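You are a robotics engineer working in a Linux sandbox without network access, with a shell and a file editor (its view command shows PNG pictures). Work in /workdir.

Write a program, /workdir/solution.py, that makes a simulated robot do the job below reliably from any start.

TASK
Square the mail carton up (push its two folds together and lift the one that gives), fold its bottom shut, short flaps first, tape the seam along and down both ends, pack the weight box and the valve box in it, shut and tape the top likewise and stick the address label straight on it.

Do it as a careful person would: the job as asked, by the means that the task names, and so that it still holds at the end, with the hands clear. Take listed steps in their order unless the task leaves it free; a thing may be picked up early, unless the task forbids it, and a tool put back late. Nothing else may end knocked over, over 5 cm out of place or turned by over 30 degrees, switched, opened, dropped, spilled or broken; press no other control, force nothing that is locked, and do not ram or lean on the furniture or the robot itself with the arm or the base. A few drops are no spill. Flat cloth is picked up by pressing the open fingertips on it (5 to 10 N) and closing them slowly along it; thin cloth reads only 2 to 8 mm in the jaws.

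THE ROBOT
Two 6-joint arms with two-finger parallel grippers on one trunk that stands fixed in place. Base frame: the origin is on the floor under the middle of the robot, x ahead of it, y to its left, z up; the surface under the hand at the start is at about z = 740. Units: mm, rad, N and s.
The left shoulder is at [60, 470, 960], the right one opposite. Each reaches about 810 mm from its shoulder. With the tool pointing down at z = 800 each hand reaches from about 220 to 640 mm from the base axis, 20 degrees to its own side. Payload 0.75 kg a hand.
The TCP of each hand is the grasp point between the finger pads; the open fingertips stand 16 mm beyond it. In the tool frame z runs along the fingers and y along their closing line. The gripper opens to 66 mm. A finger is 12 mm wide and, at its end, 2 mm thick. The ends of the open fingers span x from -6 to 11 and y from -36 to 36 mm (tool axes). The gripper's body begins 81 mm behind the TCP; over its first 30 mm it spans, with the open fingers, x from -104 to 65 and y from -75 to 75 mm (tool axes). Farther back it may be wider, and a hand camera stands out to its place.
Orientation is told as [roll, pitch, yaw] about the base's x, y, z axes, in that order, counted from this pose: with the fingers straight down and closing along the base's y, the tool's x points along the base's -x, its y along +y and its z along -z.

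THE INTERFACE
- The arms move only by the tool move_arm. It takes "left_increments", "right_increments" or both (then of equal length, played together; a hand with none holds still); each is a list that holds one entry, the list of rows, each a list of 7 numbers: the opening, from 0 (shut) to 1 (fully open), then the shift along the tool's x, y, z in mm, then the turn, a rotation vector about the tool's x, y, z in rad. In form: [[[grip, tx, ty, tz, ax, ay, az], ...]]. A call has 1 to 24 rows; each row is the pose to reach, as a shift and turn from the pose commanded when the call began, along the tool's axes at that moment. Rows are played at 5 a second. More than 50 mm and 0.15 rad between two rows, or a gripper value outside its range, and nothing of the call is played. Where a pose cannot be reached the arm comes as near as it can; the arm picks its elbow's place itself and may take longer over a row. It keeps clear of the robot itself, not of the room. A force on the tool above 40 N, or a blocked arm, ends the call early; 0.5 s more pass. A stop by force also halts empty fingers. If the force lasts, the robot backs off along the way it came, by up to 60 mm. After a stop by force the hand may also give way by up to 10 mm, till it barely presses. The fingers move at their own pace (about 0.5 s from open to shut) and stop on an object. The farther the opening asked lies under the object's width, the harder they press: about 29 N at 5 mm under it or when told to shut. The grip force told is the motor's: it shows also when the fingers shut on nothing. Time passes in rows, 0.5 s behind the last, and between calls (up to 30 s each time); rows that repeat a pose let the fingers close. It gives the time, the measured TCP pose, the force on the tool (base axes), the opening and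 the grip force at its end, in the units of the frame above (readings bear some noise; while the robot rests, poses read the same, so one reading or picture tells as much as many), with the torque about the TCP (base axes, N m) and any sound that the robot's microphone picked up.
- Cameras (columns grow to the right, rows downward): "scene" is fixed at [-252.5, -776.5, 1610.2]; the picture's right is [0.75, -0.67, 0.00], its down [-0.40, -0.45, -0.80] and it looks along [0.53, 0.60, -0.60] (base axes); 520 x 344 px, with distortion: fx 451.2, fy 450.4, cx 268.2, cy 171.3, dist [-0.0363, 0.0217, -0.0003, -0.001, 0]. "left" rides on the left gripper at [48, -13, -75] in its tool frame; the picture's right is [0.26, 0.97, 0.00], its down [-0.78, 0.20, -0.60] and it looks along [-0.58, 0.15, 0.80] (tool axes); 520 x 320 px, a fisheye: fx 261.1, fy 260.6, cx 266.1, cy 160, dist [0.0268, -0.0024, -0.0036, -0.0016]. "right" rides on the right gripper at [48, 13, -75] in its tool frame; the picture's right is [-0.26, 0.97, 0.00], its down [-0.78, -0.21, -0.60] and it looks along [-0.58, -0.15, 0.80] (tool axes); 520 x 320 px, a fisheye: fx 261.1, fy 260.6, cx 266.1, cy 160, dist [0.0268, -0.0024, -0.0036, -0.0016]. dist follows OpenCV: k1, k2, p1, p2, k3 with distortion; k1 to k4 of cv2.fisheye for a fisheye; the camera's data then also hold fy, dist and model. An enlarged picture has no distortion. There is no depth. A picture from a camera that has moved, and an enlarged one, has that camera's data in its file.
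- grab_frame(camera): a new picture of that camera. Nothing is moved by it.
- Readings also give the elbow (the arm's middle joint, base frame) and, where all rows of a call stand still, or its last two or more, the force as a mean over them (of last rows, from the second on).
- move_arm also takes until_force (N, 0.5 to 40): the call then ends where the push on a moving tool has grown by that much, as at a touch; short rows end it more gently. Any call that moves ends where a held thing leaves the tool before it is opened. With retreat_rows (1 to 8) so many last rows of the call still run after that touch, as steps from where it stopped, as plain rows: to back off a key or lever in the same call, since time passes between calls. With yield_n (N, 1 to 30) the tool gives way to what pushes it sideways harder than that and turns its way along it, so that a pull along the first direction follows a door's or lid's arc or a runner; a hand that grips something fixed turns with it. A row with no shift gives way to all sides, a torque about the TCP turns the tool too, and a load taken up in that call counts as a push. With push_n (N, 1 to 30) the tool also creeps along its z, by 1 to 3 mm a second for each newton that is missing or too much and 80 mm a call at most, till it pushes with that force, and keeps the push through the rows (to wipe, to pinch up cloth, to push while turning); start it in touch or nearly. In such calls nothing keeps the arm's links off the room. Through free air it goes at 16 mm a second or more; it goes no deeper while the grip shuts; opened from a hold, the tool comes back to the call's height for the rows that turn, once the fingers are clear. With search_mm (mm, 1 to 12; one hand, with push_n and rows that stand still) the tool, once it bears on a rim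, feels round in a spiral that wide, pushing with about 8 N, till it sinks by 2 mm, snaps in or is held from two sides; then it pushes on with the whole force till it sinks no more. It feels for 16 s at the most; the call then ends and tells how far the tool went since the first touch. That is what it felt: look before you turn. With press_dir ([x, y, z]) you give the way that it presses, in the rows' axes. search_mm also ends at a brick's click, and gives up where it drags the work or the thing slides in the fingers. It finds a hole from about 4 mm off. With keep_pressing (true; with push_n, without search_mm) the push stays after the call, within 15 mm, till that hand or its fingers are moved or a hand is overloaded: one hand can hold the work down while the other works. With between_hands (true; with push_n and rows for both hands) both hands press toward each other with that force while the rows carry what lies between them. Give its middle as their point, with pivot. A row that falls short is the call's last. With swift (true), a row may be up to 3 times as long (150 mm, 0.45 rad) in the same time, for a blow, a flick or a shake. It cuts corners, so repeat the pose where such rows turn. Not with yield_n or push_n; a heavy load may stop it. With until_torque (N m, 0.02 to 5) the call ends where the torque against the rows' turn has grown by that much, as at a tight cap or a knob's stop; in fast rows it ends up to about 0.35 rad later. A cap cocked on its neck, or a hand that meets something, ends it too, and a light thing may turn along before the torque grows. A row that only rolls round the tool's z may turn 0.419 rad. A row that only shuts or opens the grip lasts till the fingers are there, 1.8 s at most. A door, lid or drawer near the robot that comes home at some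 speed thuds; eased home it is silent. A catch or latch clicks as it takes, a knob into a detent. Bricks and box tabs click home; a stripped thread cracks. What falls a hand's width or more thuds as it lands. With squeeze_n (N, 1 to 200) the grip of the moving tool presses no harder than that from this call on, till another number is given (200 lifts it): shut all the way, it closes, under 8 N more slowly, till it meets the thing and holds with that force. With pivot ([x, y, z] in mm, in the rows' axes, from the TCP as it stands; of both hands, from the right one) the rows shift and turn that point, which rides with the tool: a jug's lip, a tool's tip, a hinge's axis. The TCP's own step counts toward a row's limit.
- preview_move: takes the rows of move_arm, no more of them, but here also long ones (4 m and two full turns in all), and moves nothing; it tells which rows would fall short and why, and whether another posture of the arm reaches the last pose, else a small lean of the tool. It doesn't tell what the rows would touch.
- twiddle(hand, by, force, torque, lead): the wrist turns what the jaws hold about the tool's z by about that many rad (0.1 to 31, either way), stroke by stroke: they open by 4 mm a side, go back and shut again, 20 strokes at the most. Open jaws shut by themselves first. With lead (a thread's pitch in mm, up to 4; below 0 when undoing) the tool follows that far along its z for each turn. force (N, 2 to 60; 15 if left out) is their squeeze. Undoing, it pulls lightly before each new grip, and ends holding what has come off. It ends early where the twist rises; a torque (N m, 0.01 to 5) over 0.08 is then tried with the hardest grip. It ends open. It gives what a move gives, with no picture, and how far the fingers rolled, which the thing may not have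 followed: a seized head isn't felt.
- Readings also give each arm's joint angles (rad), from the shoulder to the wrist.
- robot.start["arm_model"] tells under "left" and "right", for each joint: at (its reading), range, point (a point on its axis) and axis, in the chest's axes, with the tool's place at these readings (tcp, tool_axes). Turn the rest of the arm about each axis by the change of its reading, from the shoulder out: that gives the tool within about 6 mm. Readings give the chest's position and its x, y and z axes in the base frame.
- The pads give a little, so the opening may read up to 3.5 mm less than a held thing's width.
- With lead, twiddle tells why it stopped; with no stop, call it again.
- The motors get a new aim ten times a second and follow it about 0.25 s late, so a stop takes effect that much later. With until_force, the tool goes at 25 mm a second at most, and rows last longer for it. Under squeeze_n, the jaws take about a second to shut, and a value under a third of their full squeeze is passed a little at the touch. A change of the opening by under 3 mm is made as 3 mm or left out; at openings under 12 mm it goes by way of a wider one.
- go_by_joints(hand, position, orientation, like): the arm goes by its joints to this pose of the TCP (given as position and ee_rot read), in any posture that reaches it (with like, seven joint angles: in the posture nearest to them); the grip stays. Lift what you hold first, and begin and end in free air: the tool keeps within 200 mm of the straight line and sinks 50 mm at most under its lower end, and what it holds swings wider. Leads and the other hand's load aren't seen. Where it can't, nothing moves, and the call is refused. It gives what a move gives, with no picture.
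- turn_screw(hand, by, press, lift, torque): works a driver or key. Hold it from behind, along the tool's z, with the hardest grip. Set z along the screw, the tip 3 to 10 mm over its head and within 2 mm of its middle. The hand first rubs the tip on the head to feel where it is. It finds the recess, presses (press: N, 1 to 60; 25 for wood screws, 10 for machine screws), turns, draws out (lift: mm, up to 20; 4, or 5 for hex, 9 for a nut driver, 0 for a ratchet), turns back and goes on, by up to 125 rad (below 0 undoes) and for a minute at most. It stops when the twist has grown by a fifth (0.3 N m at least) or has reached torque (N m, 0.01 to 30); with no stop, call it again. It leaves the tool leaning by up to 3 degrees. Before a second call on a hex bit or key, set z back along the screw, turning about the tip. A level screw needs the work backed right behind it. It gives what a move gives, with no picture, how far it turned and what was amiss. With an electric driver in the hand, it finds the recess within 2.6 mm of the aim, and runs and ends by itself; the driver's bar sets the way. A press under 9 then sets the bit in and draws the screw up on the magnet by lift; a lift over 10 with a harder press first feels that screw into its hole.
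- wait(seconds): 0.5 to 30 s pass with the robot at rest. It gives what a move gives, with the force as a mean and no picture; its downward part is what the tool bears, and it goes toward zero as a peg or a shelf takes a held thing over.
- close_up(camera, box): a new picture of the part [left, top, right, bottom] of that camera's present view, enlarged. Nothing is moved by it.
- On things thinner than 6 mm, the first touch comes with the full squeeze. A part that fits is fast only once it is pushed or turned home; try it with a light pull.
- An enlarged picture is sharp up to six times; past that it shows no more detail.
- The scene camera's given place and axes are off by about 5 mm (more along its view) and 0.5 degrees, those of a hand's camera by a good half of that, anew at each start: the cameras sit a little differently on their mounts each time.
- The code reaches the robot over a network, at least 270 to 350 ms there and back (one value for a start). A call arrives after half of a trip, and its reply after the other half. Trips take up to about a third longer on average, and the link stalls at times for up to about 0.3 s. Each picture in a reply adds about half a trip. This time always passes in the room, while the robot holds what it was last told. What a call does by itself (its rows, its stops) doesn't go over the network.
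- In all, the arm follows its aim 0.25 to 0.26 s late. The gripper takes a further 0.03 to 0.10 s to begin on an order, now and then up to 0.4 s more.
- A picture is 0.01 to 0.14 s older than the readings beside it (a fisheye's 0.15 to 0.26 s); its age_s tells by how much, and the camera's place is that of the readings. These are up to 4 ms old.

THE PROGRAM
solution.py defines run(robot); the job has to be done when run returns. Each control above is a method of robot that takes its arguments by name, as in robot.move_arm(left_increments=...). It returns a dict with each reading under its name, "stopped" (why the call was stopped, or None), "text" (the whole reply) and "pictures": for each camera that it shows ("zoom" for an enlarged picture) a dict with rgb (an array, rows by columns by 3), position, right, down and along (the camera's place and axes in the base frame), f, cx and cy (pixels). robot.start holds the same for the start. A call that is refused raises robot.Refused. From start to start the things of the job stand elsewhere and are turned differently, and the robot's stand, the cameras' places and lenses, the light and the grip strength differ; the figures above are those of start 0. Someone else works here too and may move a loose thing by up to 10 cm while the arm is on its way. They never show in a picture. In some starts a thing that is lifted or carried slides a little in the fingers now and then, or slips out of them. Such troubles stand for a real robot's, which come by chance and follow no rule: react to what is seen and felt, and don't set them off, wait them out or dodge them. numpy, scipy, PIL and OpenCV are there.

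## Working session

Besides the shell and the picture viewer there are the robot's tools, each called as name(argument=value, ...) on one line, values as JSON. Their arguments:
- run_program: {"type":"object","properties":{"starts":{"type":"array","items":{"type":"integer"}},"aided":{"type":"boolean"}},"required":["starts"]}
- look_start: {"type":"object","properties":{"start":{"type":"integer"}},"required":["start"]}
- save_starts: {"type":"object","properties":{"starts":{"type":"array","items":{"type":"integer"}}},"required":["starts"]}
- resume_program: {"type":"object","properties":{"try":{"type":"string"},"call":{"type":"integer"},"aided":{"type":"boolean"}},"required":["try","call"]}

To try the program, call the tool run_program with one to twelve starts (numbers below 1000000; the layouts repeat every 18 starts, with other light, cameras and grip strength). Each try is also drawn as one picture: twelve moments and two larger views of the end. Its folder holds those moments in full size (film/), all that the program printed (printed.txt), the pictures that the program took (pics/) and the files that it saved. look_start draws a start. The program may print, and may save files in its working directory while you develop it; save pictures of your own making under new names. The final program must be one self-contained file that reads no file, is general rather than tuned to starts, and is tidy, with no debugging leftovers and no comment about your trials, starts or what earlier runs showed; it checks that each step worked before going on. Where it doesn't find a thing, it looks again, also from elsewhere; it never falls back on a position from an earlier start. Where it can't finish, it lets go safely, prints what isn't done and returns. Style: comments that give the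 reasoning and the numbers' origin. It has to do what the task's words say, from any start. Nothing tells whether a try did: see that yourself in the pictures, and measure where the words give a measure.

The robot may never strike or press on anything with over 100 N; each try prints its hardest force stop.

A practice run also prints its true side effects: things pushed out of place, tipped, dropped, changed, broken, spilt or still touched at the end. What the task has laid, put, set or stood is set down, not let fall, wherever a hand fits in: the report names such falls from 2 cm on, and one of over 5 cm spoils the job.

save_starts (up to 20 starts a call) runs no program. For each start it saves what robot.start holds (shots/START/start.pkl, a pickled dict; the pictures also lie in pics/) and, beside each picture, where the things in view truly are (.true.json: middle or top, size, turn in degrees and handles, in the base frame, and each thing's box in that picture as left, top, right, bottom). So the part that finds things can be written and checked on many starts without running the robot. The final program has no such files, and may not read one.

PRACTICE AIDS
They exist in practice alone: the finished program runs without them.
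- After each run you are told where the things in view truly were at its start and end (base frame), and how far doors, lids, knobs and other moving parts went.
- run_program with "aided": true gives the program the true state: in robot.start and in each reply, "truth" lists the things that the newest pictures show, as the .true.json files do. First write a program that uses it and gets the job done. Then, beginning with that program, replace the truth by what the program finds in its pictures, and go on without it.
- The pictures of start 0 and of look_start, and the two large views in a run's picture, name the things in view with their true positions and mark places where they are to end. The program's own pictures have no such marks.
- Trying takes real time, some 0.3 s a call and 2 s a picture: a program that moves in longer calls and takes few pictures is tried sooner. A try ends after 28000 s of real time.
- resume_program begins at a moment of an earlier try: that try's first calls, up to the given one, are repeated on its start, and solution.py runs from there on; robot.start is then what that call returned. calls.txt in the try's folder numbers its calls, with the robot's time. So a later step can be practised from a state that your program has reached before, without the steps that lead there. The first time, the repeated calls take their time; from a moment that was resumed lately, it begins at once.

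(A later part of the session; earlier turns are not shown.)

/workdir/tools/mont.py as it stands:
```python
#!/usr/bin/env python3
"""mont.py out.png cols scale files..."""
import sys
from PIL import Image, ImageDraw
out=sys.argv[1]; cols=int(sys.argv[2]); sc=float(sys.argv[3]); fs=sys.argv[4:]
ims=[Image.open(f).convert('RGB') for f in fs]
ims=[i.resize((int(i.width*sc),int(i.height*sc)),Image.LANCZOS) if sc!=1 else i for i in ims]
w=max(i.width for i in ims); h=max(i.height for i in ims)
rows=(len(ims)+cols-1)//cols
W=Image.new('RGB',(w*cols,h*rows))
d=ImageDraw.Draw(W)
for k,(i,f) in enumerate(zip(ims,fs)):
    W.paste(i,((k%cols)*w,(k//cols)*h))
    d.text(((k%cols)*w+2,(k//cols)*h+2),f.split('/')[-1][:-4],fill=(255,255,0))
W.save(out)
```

```bash
cd /workdir && cat lib1.py && cat exp.py
```

```text
import json
import numpy as np
from scipy.spatial.transform import Rotation as Rot
R0 = np.diag([-1.0, 1.0, -1.0])
def rpy2R(e): return Rot.from_euler('xyz', e).as_matrix() @ R0
def R2rpy(R): return Rot.from_matrix(R @ R0).as_euler('xyz')
def rv(v): return Rot.from_rotvec(v).as_matrix()
def unrv(R): return Rot.from_matrix(R).as_rotvec()
def A(*v): return np.array(v, float)
def unit(v): v=np.asarray(v,float); return v/np.linalg.norm(v)
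def frame(z, y):
    z=unit(z); y=np.asarray(y,float); y=unit(y-z*(y@z)); return np.column_stack([np.cross(y,z),y,z])
def Rx(a): c,s=np.cos(a),np.sin(a); return np.array([[1,0,0],[0,c,-s],[0,s,c]])
def Ry(a): c,s=np.cos(a),np.sin(a); return np.array([[c,0,s],[0,1,0],[-s,0,c]])
def Rz(a): c,s=np.cos(a),np.sin(a); return np.array([[c,-s,0],[s,c,0],[0,0,1]])
D=np.degrees; RAD=np.radians
np.set_printoptions(precision=1, suppress=True, linewidth=200)
def log(*a):
    with open('log.txt','a') as f: print(*a,file=f)
SH={'left':A(60,470,960),'right':A(60,-470,960)}
LO=A(-3.054,-1.815,0.035,-3.054,-1.8326,-3.054); HI=A(3.054,1.2217,3.1067,3.054,2.199,3.054)
L1=np.hypot(60,300); A1=np.arctan2(60,300)
TOOL=np.array([[0,0,1.],[0,1,0],[-1,0,0]])
def q6(h,q):
    q=np.delete(np.asarray(q,float),2)
    return q*(A(-1,1,1,-1,1,-1) if h=='left' else 1)
def fk(h,q):
    Ra=Rz(q[0])@Ry(q[1]); e=SH[h]+Ra@A(60,0,300); Rb=Ra@Ry(q[2]-np.pi/2); w=e+Rb@A(300,0,0)
    Rc=Rb@Rx(q[3])@Ry(q[4])@Rx(q[5]); return w+Rc@A(200,0,0),Rc@TOOL,e,w
def ik(h,p,R,near=None):
    w=np.asarray(p)-R[:,2]*200-SH[h]; r=np.hypot(w[0],w[1]); d=np.hypot(r,w[2])
    if d>L1+300-0.01 or d<40: return None
    q1=np.arctan2(w[1],w[0]); a=np.arctan2(r,w[2])
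    q2=a-np.arccos((L1**2+d*d-300**2)/(2*L1*d))-A1
    q3=np.pi-np.arccos((L1**2+300**2-d*d)/(2*L1*300))+A1
    M=(Rz(q1)@Ry(q2+q3-np.pi/2)).T@R@TOOL.T
    sols=[]
    for sg in (1,-1):
        q5=sg*np.arccos(np.clip(M[0,0],-1,1)); q4=np.arctan2(sg*M[1,0],-sg*M[2,0]); q6_=np.arctan2(sg*M[0,1],sg*M[0,2])
        sols.append(A(q1,q2,q3,q4,q5,q6_))
    if near is None: return sols
    return min(sols,key=lambda q:np.abs(q-near)[3:].sum())
def margin(q): return -9 if q is None else float(np.minimum(q-LO,HI-q).min())
def proj(c,P):
    d=np.atleast_2d(np.asarray(P,float))-c['position']; x=d@c['right']; y=d@c['down']; z=d@c['along']
    if c.get('model')=='fisheye':
        r=np.hypot(x,y)+1e-9; t=np.arctan2(r,z); k=c['dist']; td=t*(1+k[0]*t**2+k[1]*t**4+k[2]*t**6+k[3]*t**8); a,b=x/r*td,y/r*td
    else:
        a,b=x/z,y/z
        if c.get('model')=='radial':
            k=c['dist']; r2=a*a+b*b; m=1+k[0]*r2+k[1]*r2**2+k[4]*r2**3
            a,b=a*m+2*k[2]*a*b+k[3]*(r2+2*a*a), b*m+k[2]*(r2+2*b*b)+2*k[3]*a*b
    return np.column_stack([c['cx']+c['f']*a,c['cy']+c.get('fy',c['f'])*b])
def rays(c,uv):
    uv=np.atleast_2d(np.asarray(uv,float)); a=(uv[:,0]-c['cx'])/c['f']; b=(uv[:,1]-c['cy'])/c.get('fy',c['f'])
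    if c.get('model')=='fisheye':
        td=np.hypot(a,b)+1e-12; t=td.copy(); k=c['dist']
        for _ in range(8): t=td/(1+k[0]*t**2+k[1]*t**4+k[2]*t**6+k[3]*t**8)
        d=np.column_stack([np.sin(t)*a/td,np.sin(t)*b/td,np.cos(t)])
    else:
        x,y=a.copy(),b.copy()
        if c.get('model')=='radial':
            k=c['dist']
            for _ in range(6):
                r2=x*x+y*y; m=1+k[0]*r2+k[1]*r2**2+k[4]*r2**3
                x,y=(a-2*k[2]*x*y-k[3]*(r2+2*x*x))/m,(b-k[2]*(r2+2*y*y)-2*k[3]*x*y)/m
        d=np.column_stack([x,y,np.ones_like(x)])
    d=d@np.array([c['right'],c['down'],c['along']]); return d/np.linalg.norm(d,axis=1,keepdims=True)
def onplane(c,uv,z):
    d=rays(c,uv); p=np.asarray(c['position']); return p+d*((z-p[2])/d[:,2])[:,None]
HANDS=('left','right')
FRIC=A(.002,.0,.008,.002,.003,.002)
def lag(h,q,play):
    p,R,e,w=fk(h,q); r=lambda x:np.hypot(*(x-SH[h])[:2])*np.sign((x-SH[h])[:2]@(w-SH[h])[:2])
    g=9.81e-3*(.9*r(w+80*R[:,2])+.4*r(w)+.8*r(e))
    out=-FRIC*play; out[1]=(-.013+.0005*g)*(1+play[1])/2+.0046*g*(1-play[1])/2
    return out
class Arm:
    def __init__(s,h):
        s.h=h; s.off=np.zeros(6); s.base=np.zeros(3); s.crot=np.zeros(3); s.cpos=np.zeros(3)
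        s.play=np.zeros(6); s.bias=np.zeros(6); s.fric=FRIC.copy(); s.grip=1.0
    def fk(s,q): p,R=fk(s.h,q+s.off)[:2]; return p+s.base,R
    def ik(s,p,R,near=None):
        q=ik(s.h,np.asarray(p)-s.base,R,(s.q if near is None else near)+s.off); return None if q is None else q-s.off
    def read(s,r):
        s.rp=np.array(r[s.h+'_position']),rpy2R(r[s.h+'_ee_rot']); qj=q6(s.h,r[s.h+'_joint angles'])
        q=ik(s.h,*s.rp,qj); s.qm=q if q is not None and np.abs(q-qj).max()<.02 else qj
        s.p,s.R=s.fk(s.qm); s.F=np.array(r[s.h+'_wrist_force']); s.gap=r[s.h+'_finger_gap']
    def sync(s): s.q=s.qm.copy(); s.sent=s.rp; s.play[:]=0
    @property
    def aim(s): return s.fk(s.q)
class Bot:
    def __init__(s,robot,cal=None):
        s.r=robot; s.arm={h:Arm(h) for h in HANDS}; s.L,s.Rt=s.arm['left'],s.arm['right']; s.truth={}; s.sc=None
        for h,a in s.arm.items():
            if cal: x=np.array(cal[h]); a.off,a.base,a.crot,a.cpos=x[:6],x[9:12],x[12:15],x[15:18]
        s.take(robot.start)
        for a in s.arm.values(): a.sync()
        if 'STATE' in globals():
            for h,a in s.arm.items():
                for k,v in STATE[h].items(): setattr(a,k,(np.array(v[0]),np.array(v[1])) if k=='sent' else np.array(v) if k!='grip' else v)
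            s.truth={**STATE['truth'],**s.truth}; s.mem=STATE.get('mem',{})
        else: s.mem={}
    def take(s,r):
        if 'left_position' in r:
            s.last=r
            for a in s.arm.values(): a.read(r)
        if 'truth' in r: s.new={t['name']:t for t in r['truth']}; s.truth.update(s.new)
        t=[l for l in r.get('text','').split('\n') if 'sound' in l.lower() or 'hear' in l.lower()]
        if t: log('SOUND',t)
        return r
    def mark(s,name):
        d={h:{'q':a.q.tolist(),'sent':[a.sent[0].tolist(),a.sent[1].tolist()],'play':a.play.tolist(),'bias':a.bias.tolist(),'fric':a.fric.tolist(),'grip':a.grip} for h,a in s.arm.items()}
        with open('marks.txt','a') as f: f.write(json.dumps({'name':name,'clock':s.last['clock'],'truth':s.truth,'mem':s.mem,**d})+'\n')
    def send(s,J,**kw):
        """J: hand -> list of (q,grip), equal length"""
        N=len(next(iter(J.values()))); rows={h:[] for h in J}; prev={h:(s.arm[h].q,s.arm[h].play,s.arm[h].sent) for h in J}
        for k in range(N):
            nxt={}; n=1
            for h in J:
                a=s.arm[h]; q,g=J[h][k]; q0,pl,(p0,Ra)=prev[h]; pl=np.clip(pl+(q-q0)/.002,-1,1)
                p,R=fk(h,q-lag(h,q,pl)-a.bias)[:2]; nxt[h]=(q,pl,(p,R))
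                n=max(n,int(np.linalg.norm(p-p0)/49)+1,int(np.linalg.norm(unrv(Ra.T@R))/.147)+1)
            for h in J:
                p0,Ra=prev[h][2]; q,pl,(p,R)=nxt[h]
                for i in range(1,n+1): rows[h].append((p0+(p-p0)*i/n,Ra@rv(unrv(Ra.T@R)*i/n),J[h][k][1],q,pl))
            prev=nxt
        N=len(next(iter(rows.values())))
        for i in range(0,N,24):
            args={}
            for h in J:
                p0,Ra=s.arm[h].sent
                args[h+'_increments']=[[[float(g),*map(float,Ra.T@(p-p0)),*map(float,unrv(Ra.T@R))] for p,R,g,_,_ in rows[h][i:i+24]]]
            r=s.take(s.r.move_arm(**args,**kw))
            for h in J:
                a=s.arm[h]; p,R,a.grip,a.q,a.play=rows[h][i:i+24][-1]; a.sent=(p,R); a.play=a.play.copy()
            if r['stopped']:
                log('STOPPED',r['clock'],r['stopped'][:160])
                for h in J: s.arm[h].sync()
                return False
        return True
    def path(s,left=None,right=None,step=30,astep=0.12,hold=0,**kw):
        W={h:w for h,w in (('left',left),('right',right)) if w is not None}
        cur={h:(*s.arm[h].aim,s.arm[h].grip) for h in W}; J={h:[] for h in W}; q={h:s.arm[h].q for h in W}
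        for k in range(len(next(iter(W.values())))):
            n=1; nxt={}
            for h in W:
                nxt[h]=tuple(c if w is None else w for c,w in zip(cur[h],W[h][k]))
                n=max(n,int(np.ceil(np.linalg.norm(nxt[h][0]-cur[h][0])/step)),int(np.ceil(np.linalg.norm(unrv(cur[h][1].T@nxt[h][1]))/astep)))
            for h in W:
                p0,Ra,g0=cur[h]; p,R,g=nxt[h]; w=unrv(Ra.T@R)
                for i in range(1,n+1):
                    pp,RR=p0+(p-p0)*i/n,Ra@rv(w*i/n); q2=s.arm[h].ik(pp,RR,q[h])
                    if margin(q2)<0.02 or np.abs(q2-q[h]).max()>1.0:
                        log('UNREACHABLE',h,pp,D(R2rpy(RR)),None if q2 is None else D(q2),D(q[h])); raise RuntimeError('unreachable')
                    q[h]=q2; J[h].append((q2,g))
            cur=nxt
        for h in W: J[h]+=[J[h][-1]]*hold
        return s.send(J,**kw)
    def go(s,h,p=None,R=None,g=None,**kw): return s.path(**{h:[(p,R,g)]},**kw)
    def jgo(s,left=None,right=None,branch=0,**kw):
        W={h:w for h,w in (('left',left),('right',right)) if w is not None}; Q={}
        for h,(p,R,g) in W.items():
            a=s.arm[h]; Q[h]=ik(h,p-a.base,R)[branch]-a.off
            if margin(Q[h])<0.02: log('UNREACHABLE j',h,D(Q[h])); raise RuntimeError('unreachable')
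        n=int(max(np.abs((Q[h]-s.arm[h].q)/A(.07,.07,.07,.12,.12,.14)).max() for h in W))+1
        return s.send({h:[(s.arm[h].q+(Q[h]-s.arm[h].q)*k/n,s.arm[h].grip if W[h][2] is None else W[h][2]) for k in range(1,n+1)] for h in W},**kw)
    def settle(s,*hs,tol=1.5,n=4):
        hs=hs or HANDS
        for it in range(n):
            J={}
            for h in hs:
                a=s.arm[h]; p,R=a.aim
                if np.linalg.norm(a.p-p)<tol and np.linalg.norm(unrv(a.R.T@R))<tol*.012: continue
                e=a.q-a.qm; m=np.abs(e)>.0012*tol
                same=np.sign(e)*a.play>.5
                a.bias[m]=np.clip(a.bias-np.where(same,.9,.4)*e,-.025,.025)[m]; a.play[m]=np.sign(e[m]); J[h]=[(a.q,a.grip)]
            if not J: break
            s.send(J)
        return it
    def show(s,tag='',hs=HANDS):
        log(tag,*[f"{h[0]} p{s.arm[h].p} e{s.arm[h].p-s.arm[h].aim[0]} F{s.arm[h].F} g{s.arm[h].gap}" for h in hs])
    def look(s,cam='scene'):
        c=s.take(s.r.grab_frame(camera=cam))['pictures'][cam]
        if cam=='scene': s.sc=c; return c
        return s.fix(cam,c)
    def fix(s,h,c):
        a=s.arm[h]; p0,Ra=a.rp; Dm=a.R@rv(a.crot)@Ra.T; d=dict(c); d['position']=a.p+a.R@(Ra.T@(np.array(c['position'])-p0)+a.cpos)
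        for k in ('right','down','along'): d[k]=Dm@np.array(c[k])
        return d
    def zoom(s,P,w=120,cam='scene'):
        if cam=='scene': c=s.sc or s.r.start.get('pictures',{}).get('scene') or s.look(); s.sc=c; H=344
        else: c=s.look(cam); H=320
        u,v=proj(c,P)[0]; h=w*H/520; u=min(max(u,w/2),520-w/2); v=min(max(v,h/2),H-h/2)
        return s.take(s.r.close_up(camera=cam,box=[int(u-w/2),int(v-h/2),int(u+w/2),int(v+h/2)]))
    def ct(s):
        n=s.new; o=[]
        if 'mail carton' in n: t=n['mail carton']; o.append(f"C{[int(x) for x in t['centre']]} y{t['yaw']:.0f} t{t['tilt']}")
        for k in sorted(n):
            if 'now' in n[k]: o.append(''.join(w[0] for w in k.split()[2:]).replace('f','F')[:2]+f":{n[k]['now']:.0f}")
        return ' '.join(o)
def gunR(trav,lean):
    t=A(np.cos(trav),np.sin(trav),0); up=A(0,0,1)
    x=-(up*np.cos(lean)+t*np.sin(lean)); z=np.cross(up,t); y=np.cross(z,x); return np.column_stack([x,y,z])
CAL3={'left': [-0.0201, 0.0024, -0.001, 0.0762, 0.003, 0.0426, 0.0, 0.0, 0.0, -1.2142, -3.8651, -1.3333, 0.0008, 0.0007, 0.0005, -3.9856, -0.7288, 0.5124], 'right': [-0.0057, -0.0, -0.0024, 0.0216, 0.0284, 0.0017, 0.0, 0.0, 0.0, 5.6124, -1.0861, 1.0973, -0.0025, -0.0036, -0.0005, -4.1459, 1.1326, 1.7627]}
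def kpose(b):
    """carton frame from the truth (X to top, Y left, Z back wall)"""
    P=[];Q=[]
    for k,t in b.new.items():
        w=k.split()
        if k=='mail carton': P.append(A(0,0,-86.75)); Q.append(t['centre'])
        elif w[:2]==['mail','carton'] and w[2]!='inside':
            p={'left':A(0,121.75,0),'right':A(0,-121.75,0),'front':A(0,0,-86.75),'back':A(0,0,86.75)}[w[2]]
            if w[3]=='wall': P.append(p); Q.append(t['centre'])
            else: P.append(p+A((47 if p[1] else 51)*(1 if w[3]=='top' else -1),0,0)); Q.append(t['pivot'])
    P,Q=A(*P),A(*Q); R=Rot.align_vectors(Q-Q.mean(0),P-P.mean(0))[0].as_matrix()
    return Q.mean(0)-R@P.mean(0),R
def run(robot):
    b=Bot(robot,CAL3); b.look(); K,RK=kpose(b); RK=Rz(unrv(RK)[2])
    def st(tag):
        K,RK=kpose(b); log(tag,'K',K,D(unrv(RK)),b.ct()[22:])
    def hands(K,RK,d,u=A(0,0,1),g=.9):
        o={}
        for h,s in (('left',1),('right',-1)):
            z=A(0,-s,0); x=-u; R=RK@np.column_stack([x,np.cross(z,x),z])
            o[h]=[(K+RK@A(0,s*(123.5+d),20)-R@A(0,0,16),R,g)]
        return o
    def cat(*L): return {h:sum((l[h] for l in L),[]) for h in HANDS}
    b.go('right',b.Rt.aim[0]+A(0,-60,20))
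    w=hands(K+A(0,0,120),RK,20); b.jgo(**{h:w[h][0] for h in w})
    b.path(**hands(K,RK,12),step=20); b.settle(); d=-6
    b.path(**hands(K,RK,d),step=5); st('squeezed'); b.show()
    b.path(**hands(K+A(0,0,30),RK,d),step=10); st('lift')
    K2=A(400,-130,740+136); R2=Ry(np.pi/2)
    b.path(**cat(*[hands(K+(K2-K)*t+A(0,0,30+25*np.sin(np.pi*t)),RK@rv(unrv(RK.T@R2)*t),d) for t in np.linspace(0,1,17)[1:]])); b.look(); st('turned'); b.show()
    b.path(**hands(K2,R2,d),step=8); st('down'); b.show()
    b.path(**hands(K2,R2,25),step=8); st('released')
    b.look(); b.zoom(K2,200); b.mark('up')
    # short flaps
    K,RK=kpose(b); S=Rz(unrv(RK@R2.T)[2]); log('hinge',b.truth['mail carton left bottom flap']['pivot'],b.truth['mail carton right bottom flap']['pivot'])
    def sf(phi,r,lean,off=0):
        o={}; phi=RAD(phi)
        for h,s in (('left',1),('right',-1)):
            R=S@Rx(-s*lean)@rpy2R([0,0,-s*np.pi/2]); t=3.5+off
            o[h]=[(K+S@A(0,s*(120-r*np.sin(phi)+t*np.cos(phi)),47+r*np.cos(phi)+t*np.sin(phi))-R@A(0,0,16),R,.6)]
        return o
    b.path(**sf(0,55,.9,25)); b.settle()
    for phi,lean in ((0,.9),(20,.85),(45,.75),(70,.65),(90,.55),(110,.45),(125,.38),(135,.36)):
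        b.path(**sf(phi,50,lean),step=8); st(phi)
        if phi in (45,135): b.show(); b.zoom(K2+A(0,0,50),200)
    b.mark('sf135')
    b.path(**cat(sf(110,50,.45),sf(90,50,.55),sf(70,60,.6)),step=10); st('back')
    b.zoom(K2+A(0,0,50),200); b.mark('sf')
```

```bash
cd /workdir && cat tools/mk.py tools/dry.py tools/last.sh && cat runs/028_start3/log.txt && python3 -c "
import json
for l in open('runs/028_start3/marks.txt'):
    d=json.loads(l)
    if d['name']=='sf':
        for k,t in d['truth'].items(): print(k, {a:b for a,b in t.items() if a not in('name','box')})
"
```

```text
#!/usr/bin/env python3
"""mk.py [try markname] : build solution.py = lib0 + exp (+ state of a mark); prints call number"""
import sys,json,glob
hdr=''
if len(sys.argv)>2:
    d=glob.glob(f'/workdir/runs/{sys.argv[1]}*')[0]
    m=[json.loads(l) for l in open(d+'/marks.txt')]; m=[x for x in m if x['name']==sys.argv[2]][-1]
    hdr='STATE=%r\n'%m
    calls=[l.split() for l in open(d+'/calls.txt') if l[0].isdigit()]
    c=min((c for c in calls if c[3] not in('close_up','grab_frame')),key=lambda c:abs(float(c[1])-m['clock'])); print(d.split('/')[-1],'call',c)
open('/workdir/solution.py','w').write(open('/workdir/lib1.py').read()+hdr+open('/workdir/exp.py').read())
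#!/usr/bin/env python3
"""dry.py [start] : run solution.py against an ideal kinematic robot (no physics) to catch errors"""
import sys,os,pickle,json,runpy,shutil,numpy as np
s=int(sys.argv[1]) if len(sys.argv)>1 else 3
shutil.rmtree('/tmp/dry',ignore_errors=True); os.makedirs('/tmp/dry'); os.chdir('/tmp/dry')
G=runpy.run_path('/workdir/solution.py'); sys.path.insert(0,'/workdir'); import lib1 as L
st=pickle.load(open(f'/workdir/shots/{s}/start.pkl','rb'))
tr={}
for c in ('left','right','scene'): tr.update({t['name']:t for t in json.load(open(f'/workdir/shots/{s}/pics/000_{c}.true.json'))['things']})
if s==3: tr['red tape gun']={'name':'red tape gun','centre':[364,-556,769],'yaw':10,'tilt':0}
class Rob:
    class Refused(Exception): pass
    def __init__(s):
        s.P={h:(np.array(st[h+'_position']),L.rpy2R(st[h+'_ee_rot'])) for h in L.HANDS}; s.q={h:L.q6(h,st[h+'_joint angles']) for h in L.HANDS}; s.t=0; s.n=0; s.tr=list(tr.values())
        if 'STATE' in G:
            S=G['STATE']; s.tr=list(S['truth'].values())
            for h in L.HANDS: s.P[h]=tuple(map(np.array,S[h]['sent'])); s.q[h]=L.ik(h,*s.P[h],np.array(S[h]['q']))
        s.start=s.rep(); s.start['pictures']=st['pictures']
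    def rep(s):
        r={'clock':round(s.t,1),'stopped':None,'text':'','truth':s.tr,'pictures':{**st['pictures'],'zoom':st['pictures']['scene']}}; s.n+=1
        for h in L.HANDS:
            r[h+'_position']=s.P[h][0].tolist(); r[h+'_ee_rot']=L.R2rpy(s.P[h][1]).tolist(); r[h+'_wrist_force']=r[h+'_wrist_torque']=[0,0,0]; r[h+'_finger_gap']=20; r[h+'_grasp_force']=0
            r[h+'_joint angles']=np.insert(s.q[h]*(L.A(-1,1,1,-1,1,-1) if h=='left' else 1),2,0).tolist()
        return r
    def move_arm(s,**k):
        for h in L.HANDS:
            if h+'_increments' in k:
                rows=k[h+'_increments'][0]; p,R=s.P[h]; assert 0<len(rows)<=24
                for w in rows:
                    s.P[h]=(p+R@np.array(w[1:4]),R@L.rv(w[4:])); q=L.ik(h,*s.P[h],s.q[h])
                    if L.margin(q)<0: print('DRY: sent pose out of range',h,s.t)
                    else: s.q[h]=q
        s.t+=len(rows)*.2+.9; return s.rep()
    def grab_frame(s,**k): return s.rep()
    def close_up(s,**k): return s.rep()
    def wait(s,**k): return s.rep()
r=Rob()
try: G['run'](r); print('dry ok: %d calls %.0f s'%(r.n,r.t))
except Exception:
    import traceback; print(''.join(traceback.format_exc().splitlines(True)[-7:])[-900:]); os.system('tail -3 log.txt | cut -c1-250')
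if os.path.exists('log.txt'): os.system('grep -a UNREACH log.txt | head -3| cut -c1-250')
#!/bin/bash
# last.sh [cols scale glob] : log + montage of newest run
d=$(ls -d /workdir/runs/*/ | sort -V | tail -1); echo $d; cat $d/log.txt 2>/dev/null | cut -c1-220; 
[ -n "$1" ] && /workdir/tools/mont.py /workdir/pics/m.png $1 $2 $(ls $d/pics/${3:-*zoom}.png | grep -v '/000_'); date
squeezed K [ 427.7 -228.9  829.1] [ 0.1  0.  -1.5] t:0 lb:0 lt:0 lw:89 rb:-0 rt:-0 rw:89
 l p[430.6 -88.2 845.9] e[ 6.6  6.7 -2.6] F[-9.2 19.7  6. ] g59.1 r p[ 423.  -368.4  850.8] e[ 1.7 -6.6  2.2] F[  6.7 -13.2  -7.5] g59.1
lift K [ 429.  -229.6  856.5] [-0.7 -0.3 -1.6] t:0 lb:0 lt:0 lw:88 rb:-0 rt:-0 rw:88
turned K [ 404.5 -130.7  902.9] [ 1.1 90.4 -0.6]  t90 bb:0 bt:0 bw:89 Fb:0 Ft:0 lb:0 lt:0 lw:91 rb:-0 rt:-0 rw:91
 l p[425.3   9.  903.7] e[ 5.3  5.5 -2.3] F[ 6.8  2.1 -5.9] g58.8 r p[ 421.9 -270.6  906.8] e[ 1.9 -7.1  0.8] F[ 0.2 -9.   2.2] g58.8
down K [ 406.5 -130.4  876.3] [ 1.  89.9 -1. ]  t90 bb:0 bt:1 bw:89 Fb:0 lb:0 lt:0 lw:91 rb:-0 rt:-0 rw:91
 l p[427.3   9.7 875.8] e[ 7.3  6.2 -0.2] F[-6.8 12.2  7. ] g58.8 r p[ 423.1 -269.9  879.3] e[ 3.1 -6.4  3.3] F[ -8.1 -12.1   9.5] g58.1
released K [ 406.3 -129.9  876.4] [ 1.  90.1 -1.1]  t90 bb:0 bt:1 bw:89 Ft:-0 lb:0 lt:0 lw:91 rb:-0 rt:-0 rw:91
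hinge [410.0, -8.0, 923.0] [403.0, -252.0, 923.0]
0 K [ 406.1 -131.5  876.3] [ 1.4 90.  -1.4]  t90 bb:0 bt:1 bw:90 Fb:0 Ft:-0 lb:1 lt:0 lw:90 rb:1 rt:-0 rw:90
20 K [ 406.1 -131.5  876.3] [ 1.4 90.  -1.4]  t90 bb:0 bt:1 bw:90 Fb:0 Ft:-0 lb:16 lt:0 lw:90 rb:16 rt:-0 rw:90
45 K [ 406.1 -131.5  876.3] [ 1.4 90.  -1.4]  t90 bb:0 bt:0 bw:90 Fb:0 Ft:-0 lb:39 lt:0 lw:90 rb:41 rt:-0 rw:90
 l p[414.5 -27.8 974.1] e[5.9 4.1 1.2] F[-8.1 13.2 -0.2] g39.9 r p[ 405.7 -234.3  972.9] e[ 1.7 -6.4  0. ] F[-6.2 -8.1  0.5] g39.9
70 K [ 406.1 -131.5  876.3] [ 1.4 90.  -1.4]  t90 bb:0 bt:0 bw:90 Fb:0 Ft:-0 lb:62 lt:0 lw:90 rb:69 rt:-0 rw:90
90 K [ 405.8 -131.5  876.3] [ 1.3 90.  -1.3]  t90 bb:0 bt:0 bw:90 Fb:0 Ft:-0 lb:83 lt:0 lw:90 rb:91 rt:-0 rw:90
110 K [ 404.8 -131.5  876.3] [ 1.3 90.  -1.3]  t90 bb:0 bt:-0 bw:90 Fb:0 Ft:0 lb:103 lt:0 lw:90 rb:110 rt:-0 rw:90
125 K [ 404.5 -131.5  876.3] [ 1.3 90.  -1.3]  t90 bb:0 bt:-0 bw:90 Fb:0 Ft:1 lb:118 lt:0 lw:90 rb:123 rt:-0 rw:90
135 K [ 404.5 -131.5  876.3] [ 1.3 90.  -1.3]  t90 bb:0 bt:-0 bw:90 Fb:0 Ft:1 lb:134 lt:0 lw:90 rb:135 rt:-0 rw:90
 l p[405.6 -47.5 908.2] e[-2.8 -5.4  2.8] F[  9.8 -14.1   2.7] g39.9 r p[ 401.9 -213.6  909.4] e[-2.3  4.1  3.9] F[1.9 4.4 4.8] g39.9
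back K [ 405.  -131.5  876.3] [ 1.4 90.  -1.4]  t90 bb:0 bt:-0 bw:90 Fb:0 Ft:1 lb:72 lt:0 lw:90 rb:73 rt:-0 rw:90
mail carton {'centre': [318.0, -129.0, 876.0], 'size': [240.0, 101.0, 4.0], 'yaw': -92.0, 'tilt': 90, 'foot_top_z': [826.0, 927.0]}
weight box {'centre': [420.0, 183.0, 758.0], 'size': [120.0, 55.0, 36.0], 'yaw': -107.0, 'tilt': 0, 'foot_top_z': [740.0, 776.0]}
mail carton inside {'top': [405.0, -131.0, 921.0], 'size': [228.0, 158.0], 'yaw': -92.0}
valve box {'centre': [277.0, 147.0, 760.0], 'size': [110.0, 52.0, 40.0], 'yaw': 64.0, 'tilt': 0, 'foot_top_z': [740.0, 780.0]}
address label {'centre': [515.0, 130.0, 815.0], 'size': [76.0, 114.0, 0.0], 'yaw': -90.0, 'tilt': 0, 'foot_top_z': [814.0, 816.0]}
mail carton left bottom flap {'centre': [407.0, -51.0, 936.0], 'handles': [[433.0, -85.0, 947.0]], 'moves': 'turns', 'axis': [1.0, -0.03, 0.0], 'pivot': [409.0, -10.0, 923.0], 'now': 72.3, 'shut_open': [90.0, 0.0]}
label feeder {'centre': [541.0, 130.0, 777.0], 'size': [120.0, 118.0, 75.0], 'yaw': -90.0, 'tilt': 0, 'foot_top_z': [740.0, 815.0]}
mail carton front bottom flap {'centre': [318.0, -129.0, 970.0], 'handles': [[319.0, -90.0, 1005.0]], 'moves': 'turns', 'axis': [0.03, 1.0, 0.0], 'pivot': [318.0, -129.0, 927.0], 'now': 0.1, 'shut_open': [90.0, 0.0]}
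mail carton left wall {'centre': [409.0, -10.0, 876.0], 'moves': 'turns', 'axis': [0.0, 0.0, 1.0], 'pivot': [493.0, -14.0, 876.0], 'now': 89.8, 'shut_open': [90.0, 0.0]}
mail carton back bottom flap {'centre': [492.0, -134.0, 970.0], 'handles': [[491.0, -173.0, 1005.0]], 'moves': 'turns', 'axis': [-0.03, -1.0, 0.0], 'pivot': [492.0, -134.0, 927.0], 'now': 0.0, 'shut_open': [90.0, 0.0]}
mail carton left top flap {'centre': [409.0, -10.0, 787.0], 'handles': [[409.0, -10.0, 752.0]], 'moves': 'turns', 'axis': [-1.0, 0.03, 0.0], 'pivot': [409.0, -10.0, 830.0], 'now': 0.0, 'shut_open': [90.0, 0.0]}
mail carton back wall {'centre': [492.0, -134.0, 876.0], 'moves': 'turns', 'axis': [0.0, 0.0, 1.0], 'pivot': [486.0, -254.0, 876.0], 'now': 90.2, 'shut_open': [90.0, 0.0]}
mail carton front top flap {'centre': [319.0, -129.0, 783.0], 'handles': [[319.0, -129.0, 748.0]], 'moves': 'turns', 'axis': [-0.03, -1.0, 0.0], 'pivot': [318.0, -129.0, 826.0], 'now': 0.6, 'shut_open': [90.0, 0.0]}
mail carton back top flap {'centre': [492.0, -134.0, 783.0], 'handles': [[492.0, -134.0, 748.0]], 'moves': 'turns', 'axis': [0.03, 1.0, 0.0], 'pivot': [492.0, -134.0, 826.0], 'now': -0.1, 'shut_open': [90.0, 0.0]}
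red tape gun {'centre': [364.0, -556.0, 769.0], 'size': [307.0, 125.0, 58.0], 'yaw': 10.0, 'tilt': 0, 'foot_top_z': [740.0, 798.0], 'handles': [[275.0, -589.0, 769.0]]}
leaflet {'centre': [779.0, -200.0, 873.0], 'size': [420.0, 193.0, 265.0], 'yaw': -90.0, 'tilt': 0, 'foot_top_z': [740.0, 1005.0]}
mail carton right wall {'centre': [401.0, -253.0, 876.0], 'moves': 'turns', 'axis': [0.0, 0.0, 1.0], 'pivot': [316.0, -249.0, 876.0], 'now': 89.8, 'shut_open': [90.0, 0.0]}
mail carton right bottom flap {'centre': [403.0, -212.0, 936.0], 'handles': [[376.0, -178.0, 946.0]], 'moves': 'turns', 'axis': [-1.0, 0.03, 0.0], 'pivot': [401.0, -253.0, 923.0], 'now': 72.8, 'shut_open': [90.0, 0.0]}
mail carton right top flap {'centre': [401.0, -253.0, 787.0], 'handles': [[401.0, -253.0, 752.0]], 'moves': 'turns', 'axis': [1.0, -0.03, 0.0], 'pivot': [401.0, -253.0, 830.0], 'now': -0.0, 'shut_open': [90.0, 0.0]}
```

```bash
cd /workdir && sed -n '/^def run/,$p' runs/011_start3/solution.py; ls pics | head -80
```

```text
def run(robot):
    b=Bot(robot); tr=Truth().up(robot.start)
    b.go('right',A(330,-480,980),rpy2R([0,0.2,0]))
    tr.up(robot.grab_frame(camera='right'))
    tilt,gp=0.66,A(-42,-17.6,2)
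    t=tr.d['red tape gun']; Rg=Rz(np.radians(t['yaw'])); G=A(*t['centre'])
    Rt=frame(A(np.sin(tilt),0,-np.cos(tilt)),A(0,1,0))
    def look(tag,P,w=130):
        b.show(tag,['right']); tr.up(b.zoom_at(P,w)); t=tr.new.get('red tape gun'); log('   ',t and (t['centre'],t['yaw'],t['tilt'],t['handles']),b.last['right_wrist_torque'],[l for l in b.last['text'].split('\n') if 'sound' in l or 'hear' in l]); tr.carton()
    jmove(b,'right',G+Rg@(gp+A(0,0,110)),Rg@Rt)
    b.go('right',G+Rg@(gp+A(0,0,70)),Rg@Rt,g=0.9)
    b.go('right',G+Rg@(gp+A(0,0,30)),Rg@Rt,step=15); b.show('30',['right'])
    b.go('right',G+Rg@(gp+A(0,0,0)),Rg@Rt,step=5); b.show('0',['right'])
    b.go('right',g=0,hold=5)
    b.go('right',G+Rg@(gp+A(0,0,200)),step=15)
    tv=np.radians(90)
    def gun(ro,lean):
        Rg=gunR(tv,lean); return (ro+Rg@(gp-A(141,-50.5,0)),Rg@Rt,0)
    p,R,_=gun(A(390,-330,830),0.5)
    jmove(b,'right',p,R); look('vert',A(390,-330,830))
    b.path(right=[gun(A(390,-330,785),0.5)],step=10); look('near',A(390,-330,780),90)
    b.path(right=[gun(A(390,-330,763),0.5)],step=5); look('touch',A(390,-330,780),90)
    b.path(right=[gun(A(390,-300,763),0.5)],step=5); look('roll',A(390,-300,780),90)
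    b.path(right=[gun(A(390,-200,763),0.5)],step=8); look('roll',A(390,-260,780))
    b.path(right=[gun(A(390,-190,790),0.5)],step=8); look('lift',A(390,-260,780))
m.png
scenes0.png
scenes1.png
scenes2.png
```

```bash
cd /workdir && ls runs/028_start3/pics runs/011_start3/pics runs/010*/pics runs/009*/pics && tools/mont.py pics/m.png 2 1 $(ls runs/028_start3/pics/*zoom.png | tail -2) $(ls runs/011_start3/pics/*zoom.png | head -2)
```

```text
runs/009_start3/pics:
000_left.json
000_left.png
000_right.json
000_right.png
000_scene.json
000_scene.png
002_right.json
002_right.png
012_zoom.json
012_zoom.png
014_zoom.json
014_zoom.png
016_zoom.json
016_zoom.png
019_zoom.json
019_zoom.png
022_zoom.json
022_zoom.png
024_zoom.json
024_zoom.png

runs/010_start3/pics:
000_left.json
000_left.png
000_right.json
000_right.png
000_scene.json
000_scene.png
002_right.json
002_right.png
007_zoom.json
007_zoom.png
010_zoom.json
010_zoom.png

runs/011_start3/pics:
000_left.json
000_left.png
000_right.json
000_right.png
000_scene.json
000_scene.png
002_right.json
002_right.png
016_zoom.json
016_zoom.png
018_zoom.json
018_zoom.png
021_zoom.json
021_zoom.png
023_zoom.json
023_zoom.png
026_zoom.json
026_zoom.png
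028_zoom.json
028_zoom.png

runs/028_start3/pics:
117_scene.json
117_scene.png
127_scene.json
127_scene.png
130_scene.json
130_scene.png
131_zoom.json
131_zoom.png
138_zoom.json
138_zoom.png
144_zoom.json
144_zoom.png
147_zoom.json
147_zoom.png
```

View /workdir/pics/m.png

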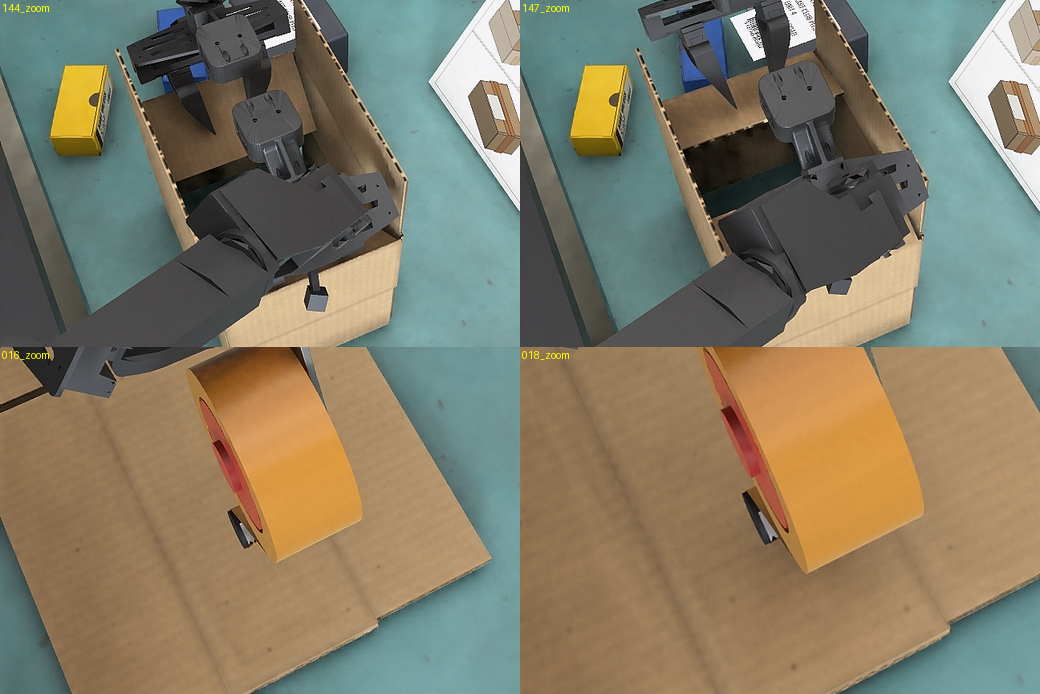

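```bash
cd /workdir && for d in runs/00[1-8]*; do echo $d $(ls $d/pics | grep -c png) $(ls $d/pics | grep zoom.png | tr '\n' ' '); done
```

```text
runs/002_start1 3
runs/003_start6 10 001_zoom.png 002_zoom.png 003_zoom.png 004_zoom.png 005_zoom.png 006_zoom.png 007_zoom.png
runs/004_start0 12 001_zoom.png
runs/005_start0 16 004_zoom.png 008_zoom.png 011_zoom.png 016_zoom.png 022_zoom.png 029_zoom.png 030_zoom.png
runs/006_start3 15 004_zoom.png 006_zoom.png 008_zoom.png 011_zoom.png 013_zoom.png 016_zoom.png 018_zoom.png 021_zoom.png 023_zoom.png 026_zoom.png 028_zoom.png 031_zoom.png
runs/007_start3 12 016_zoom.png 020_zoom.png
runs/008_start0 20 012_zoom.png 027_zoom.png 044_zoom.png 060_zoom.png
```

```bash
cd /workdir && tools/mont.py pics/m.png 3 1 runs/004_start0/pics/00[1-9]*.png runs/005_start0/pics/0[0-3]*zoom.png 2>&1 | tail -1; ls runs/004_start0/pics runs/005_start0/pics | grep png | tr '\n' ' '
```

```text
000_left.png 000_right.png 000_scene.png 001_zoom.png 003_right.png 006_right.png 008_right.png 010_right.png 013_right.png 015_right.png 017_left.png 018_scene.png 000_left.png 000_right.png 000_scene.png 003_right.png 004_zoom.png 007_right.png 008_zoom.png 010_right.png 011_zoom.png 015_right.png 016_zoom.png 021_right.png 022_zoom.png 028_right.png 029_zoom.png 030_zoom.png 
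```

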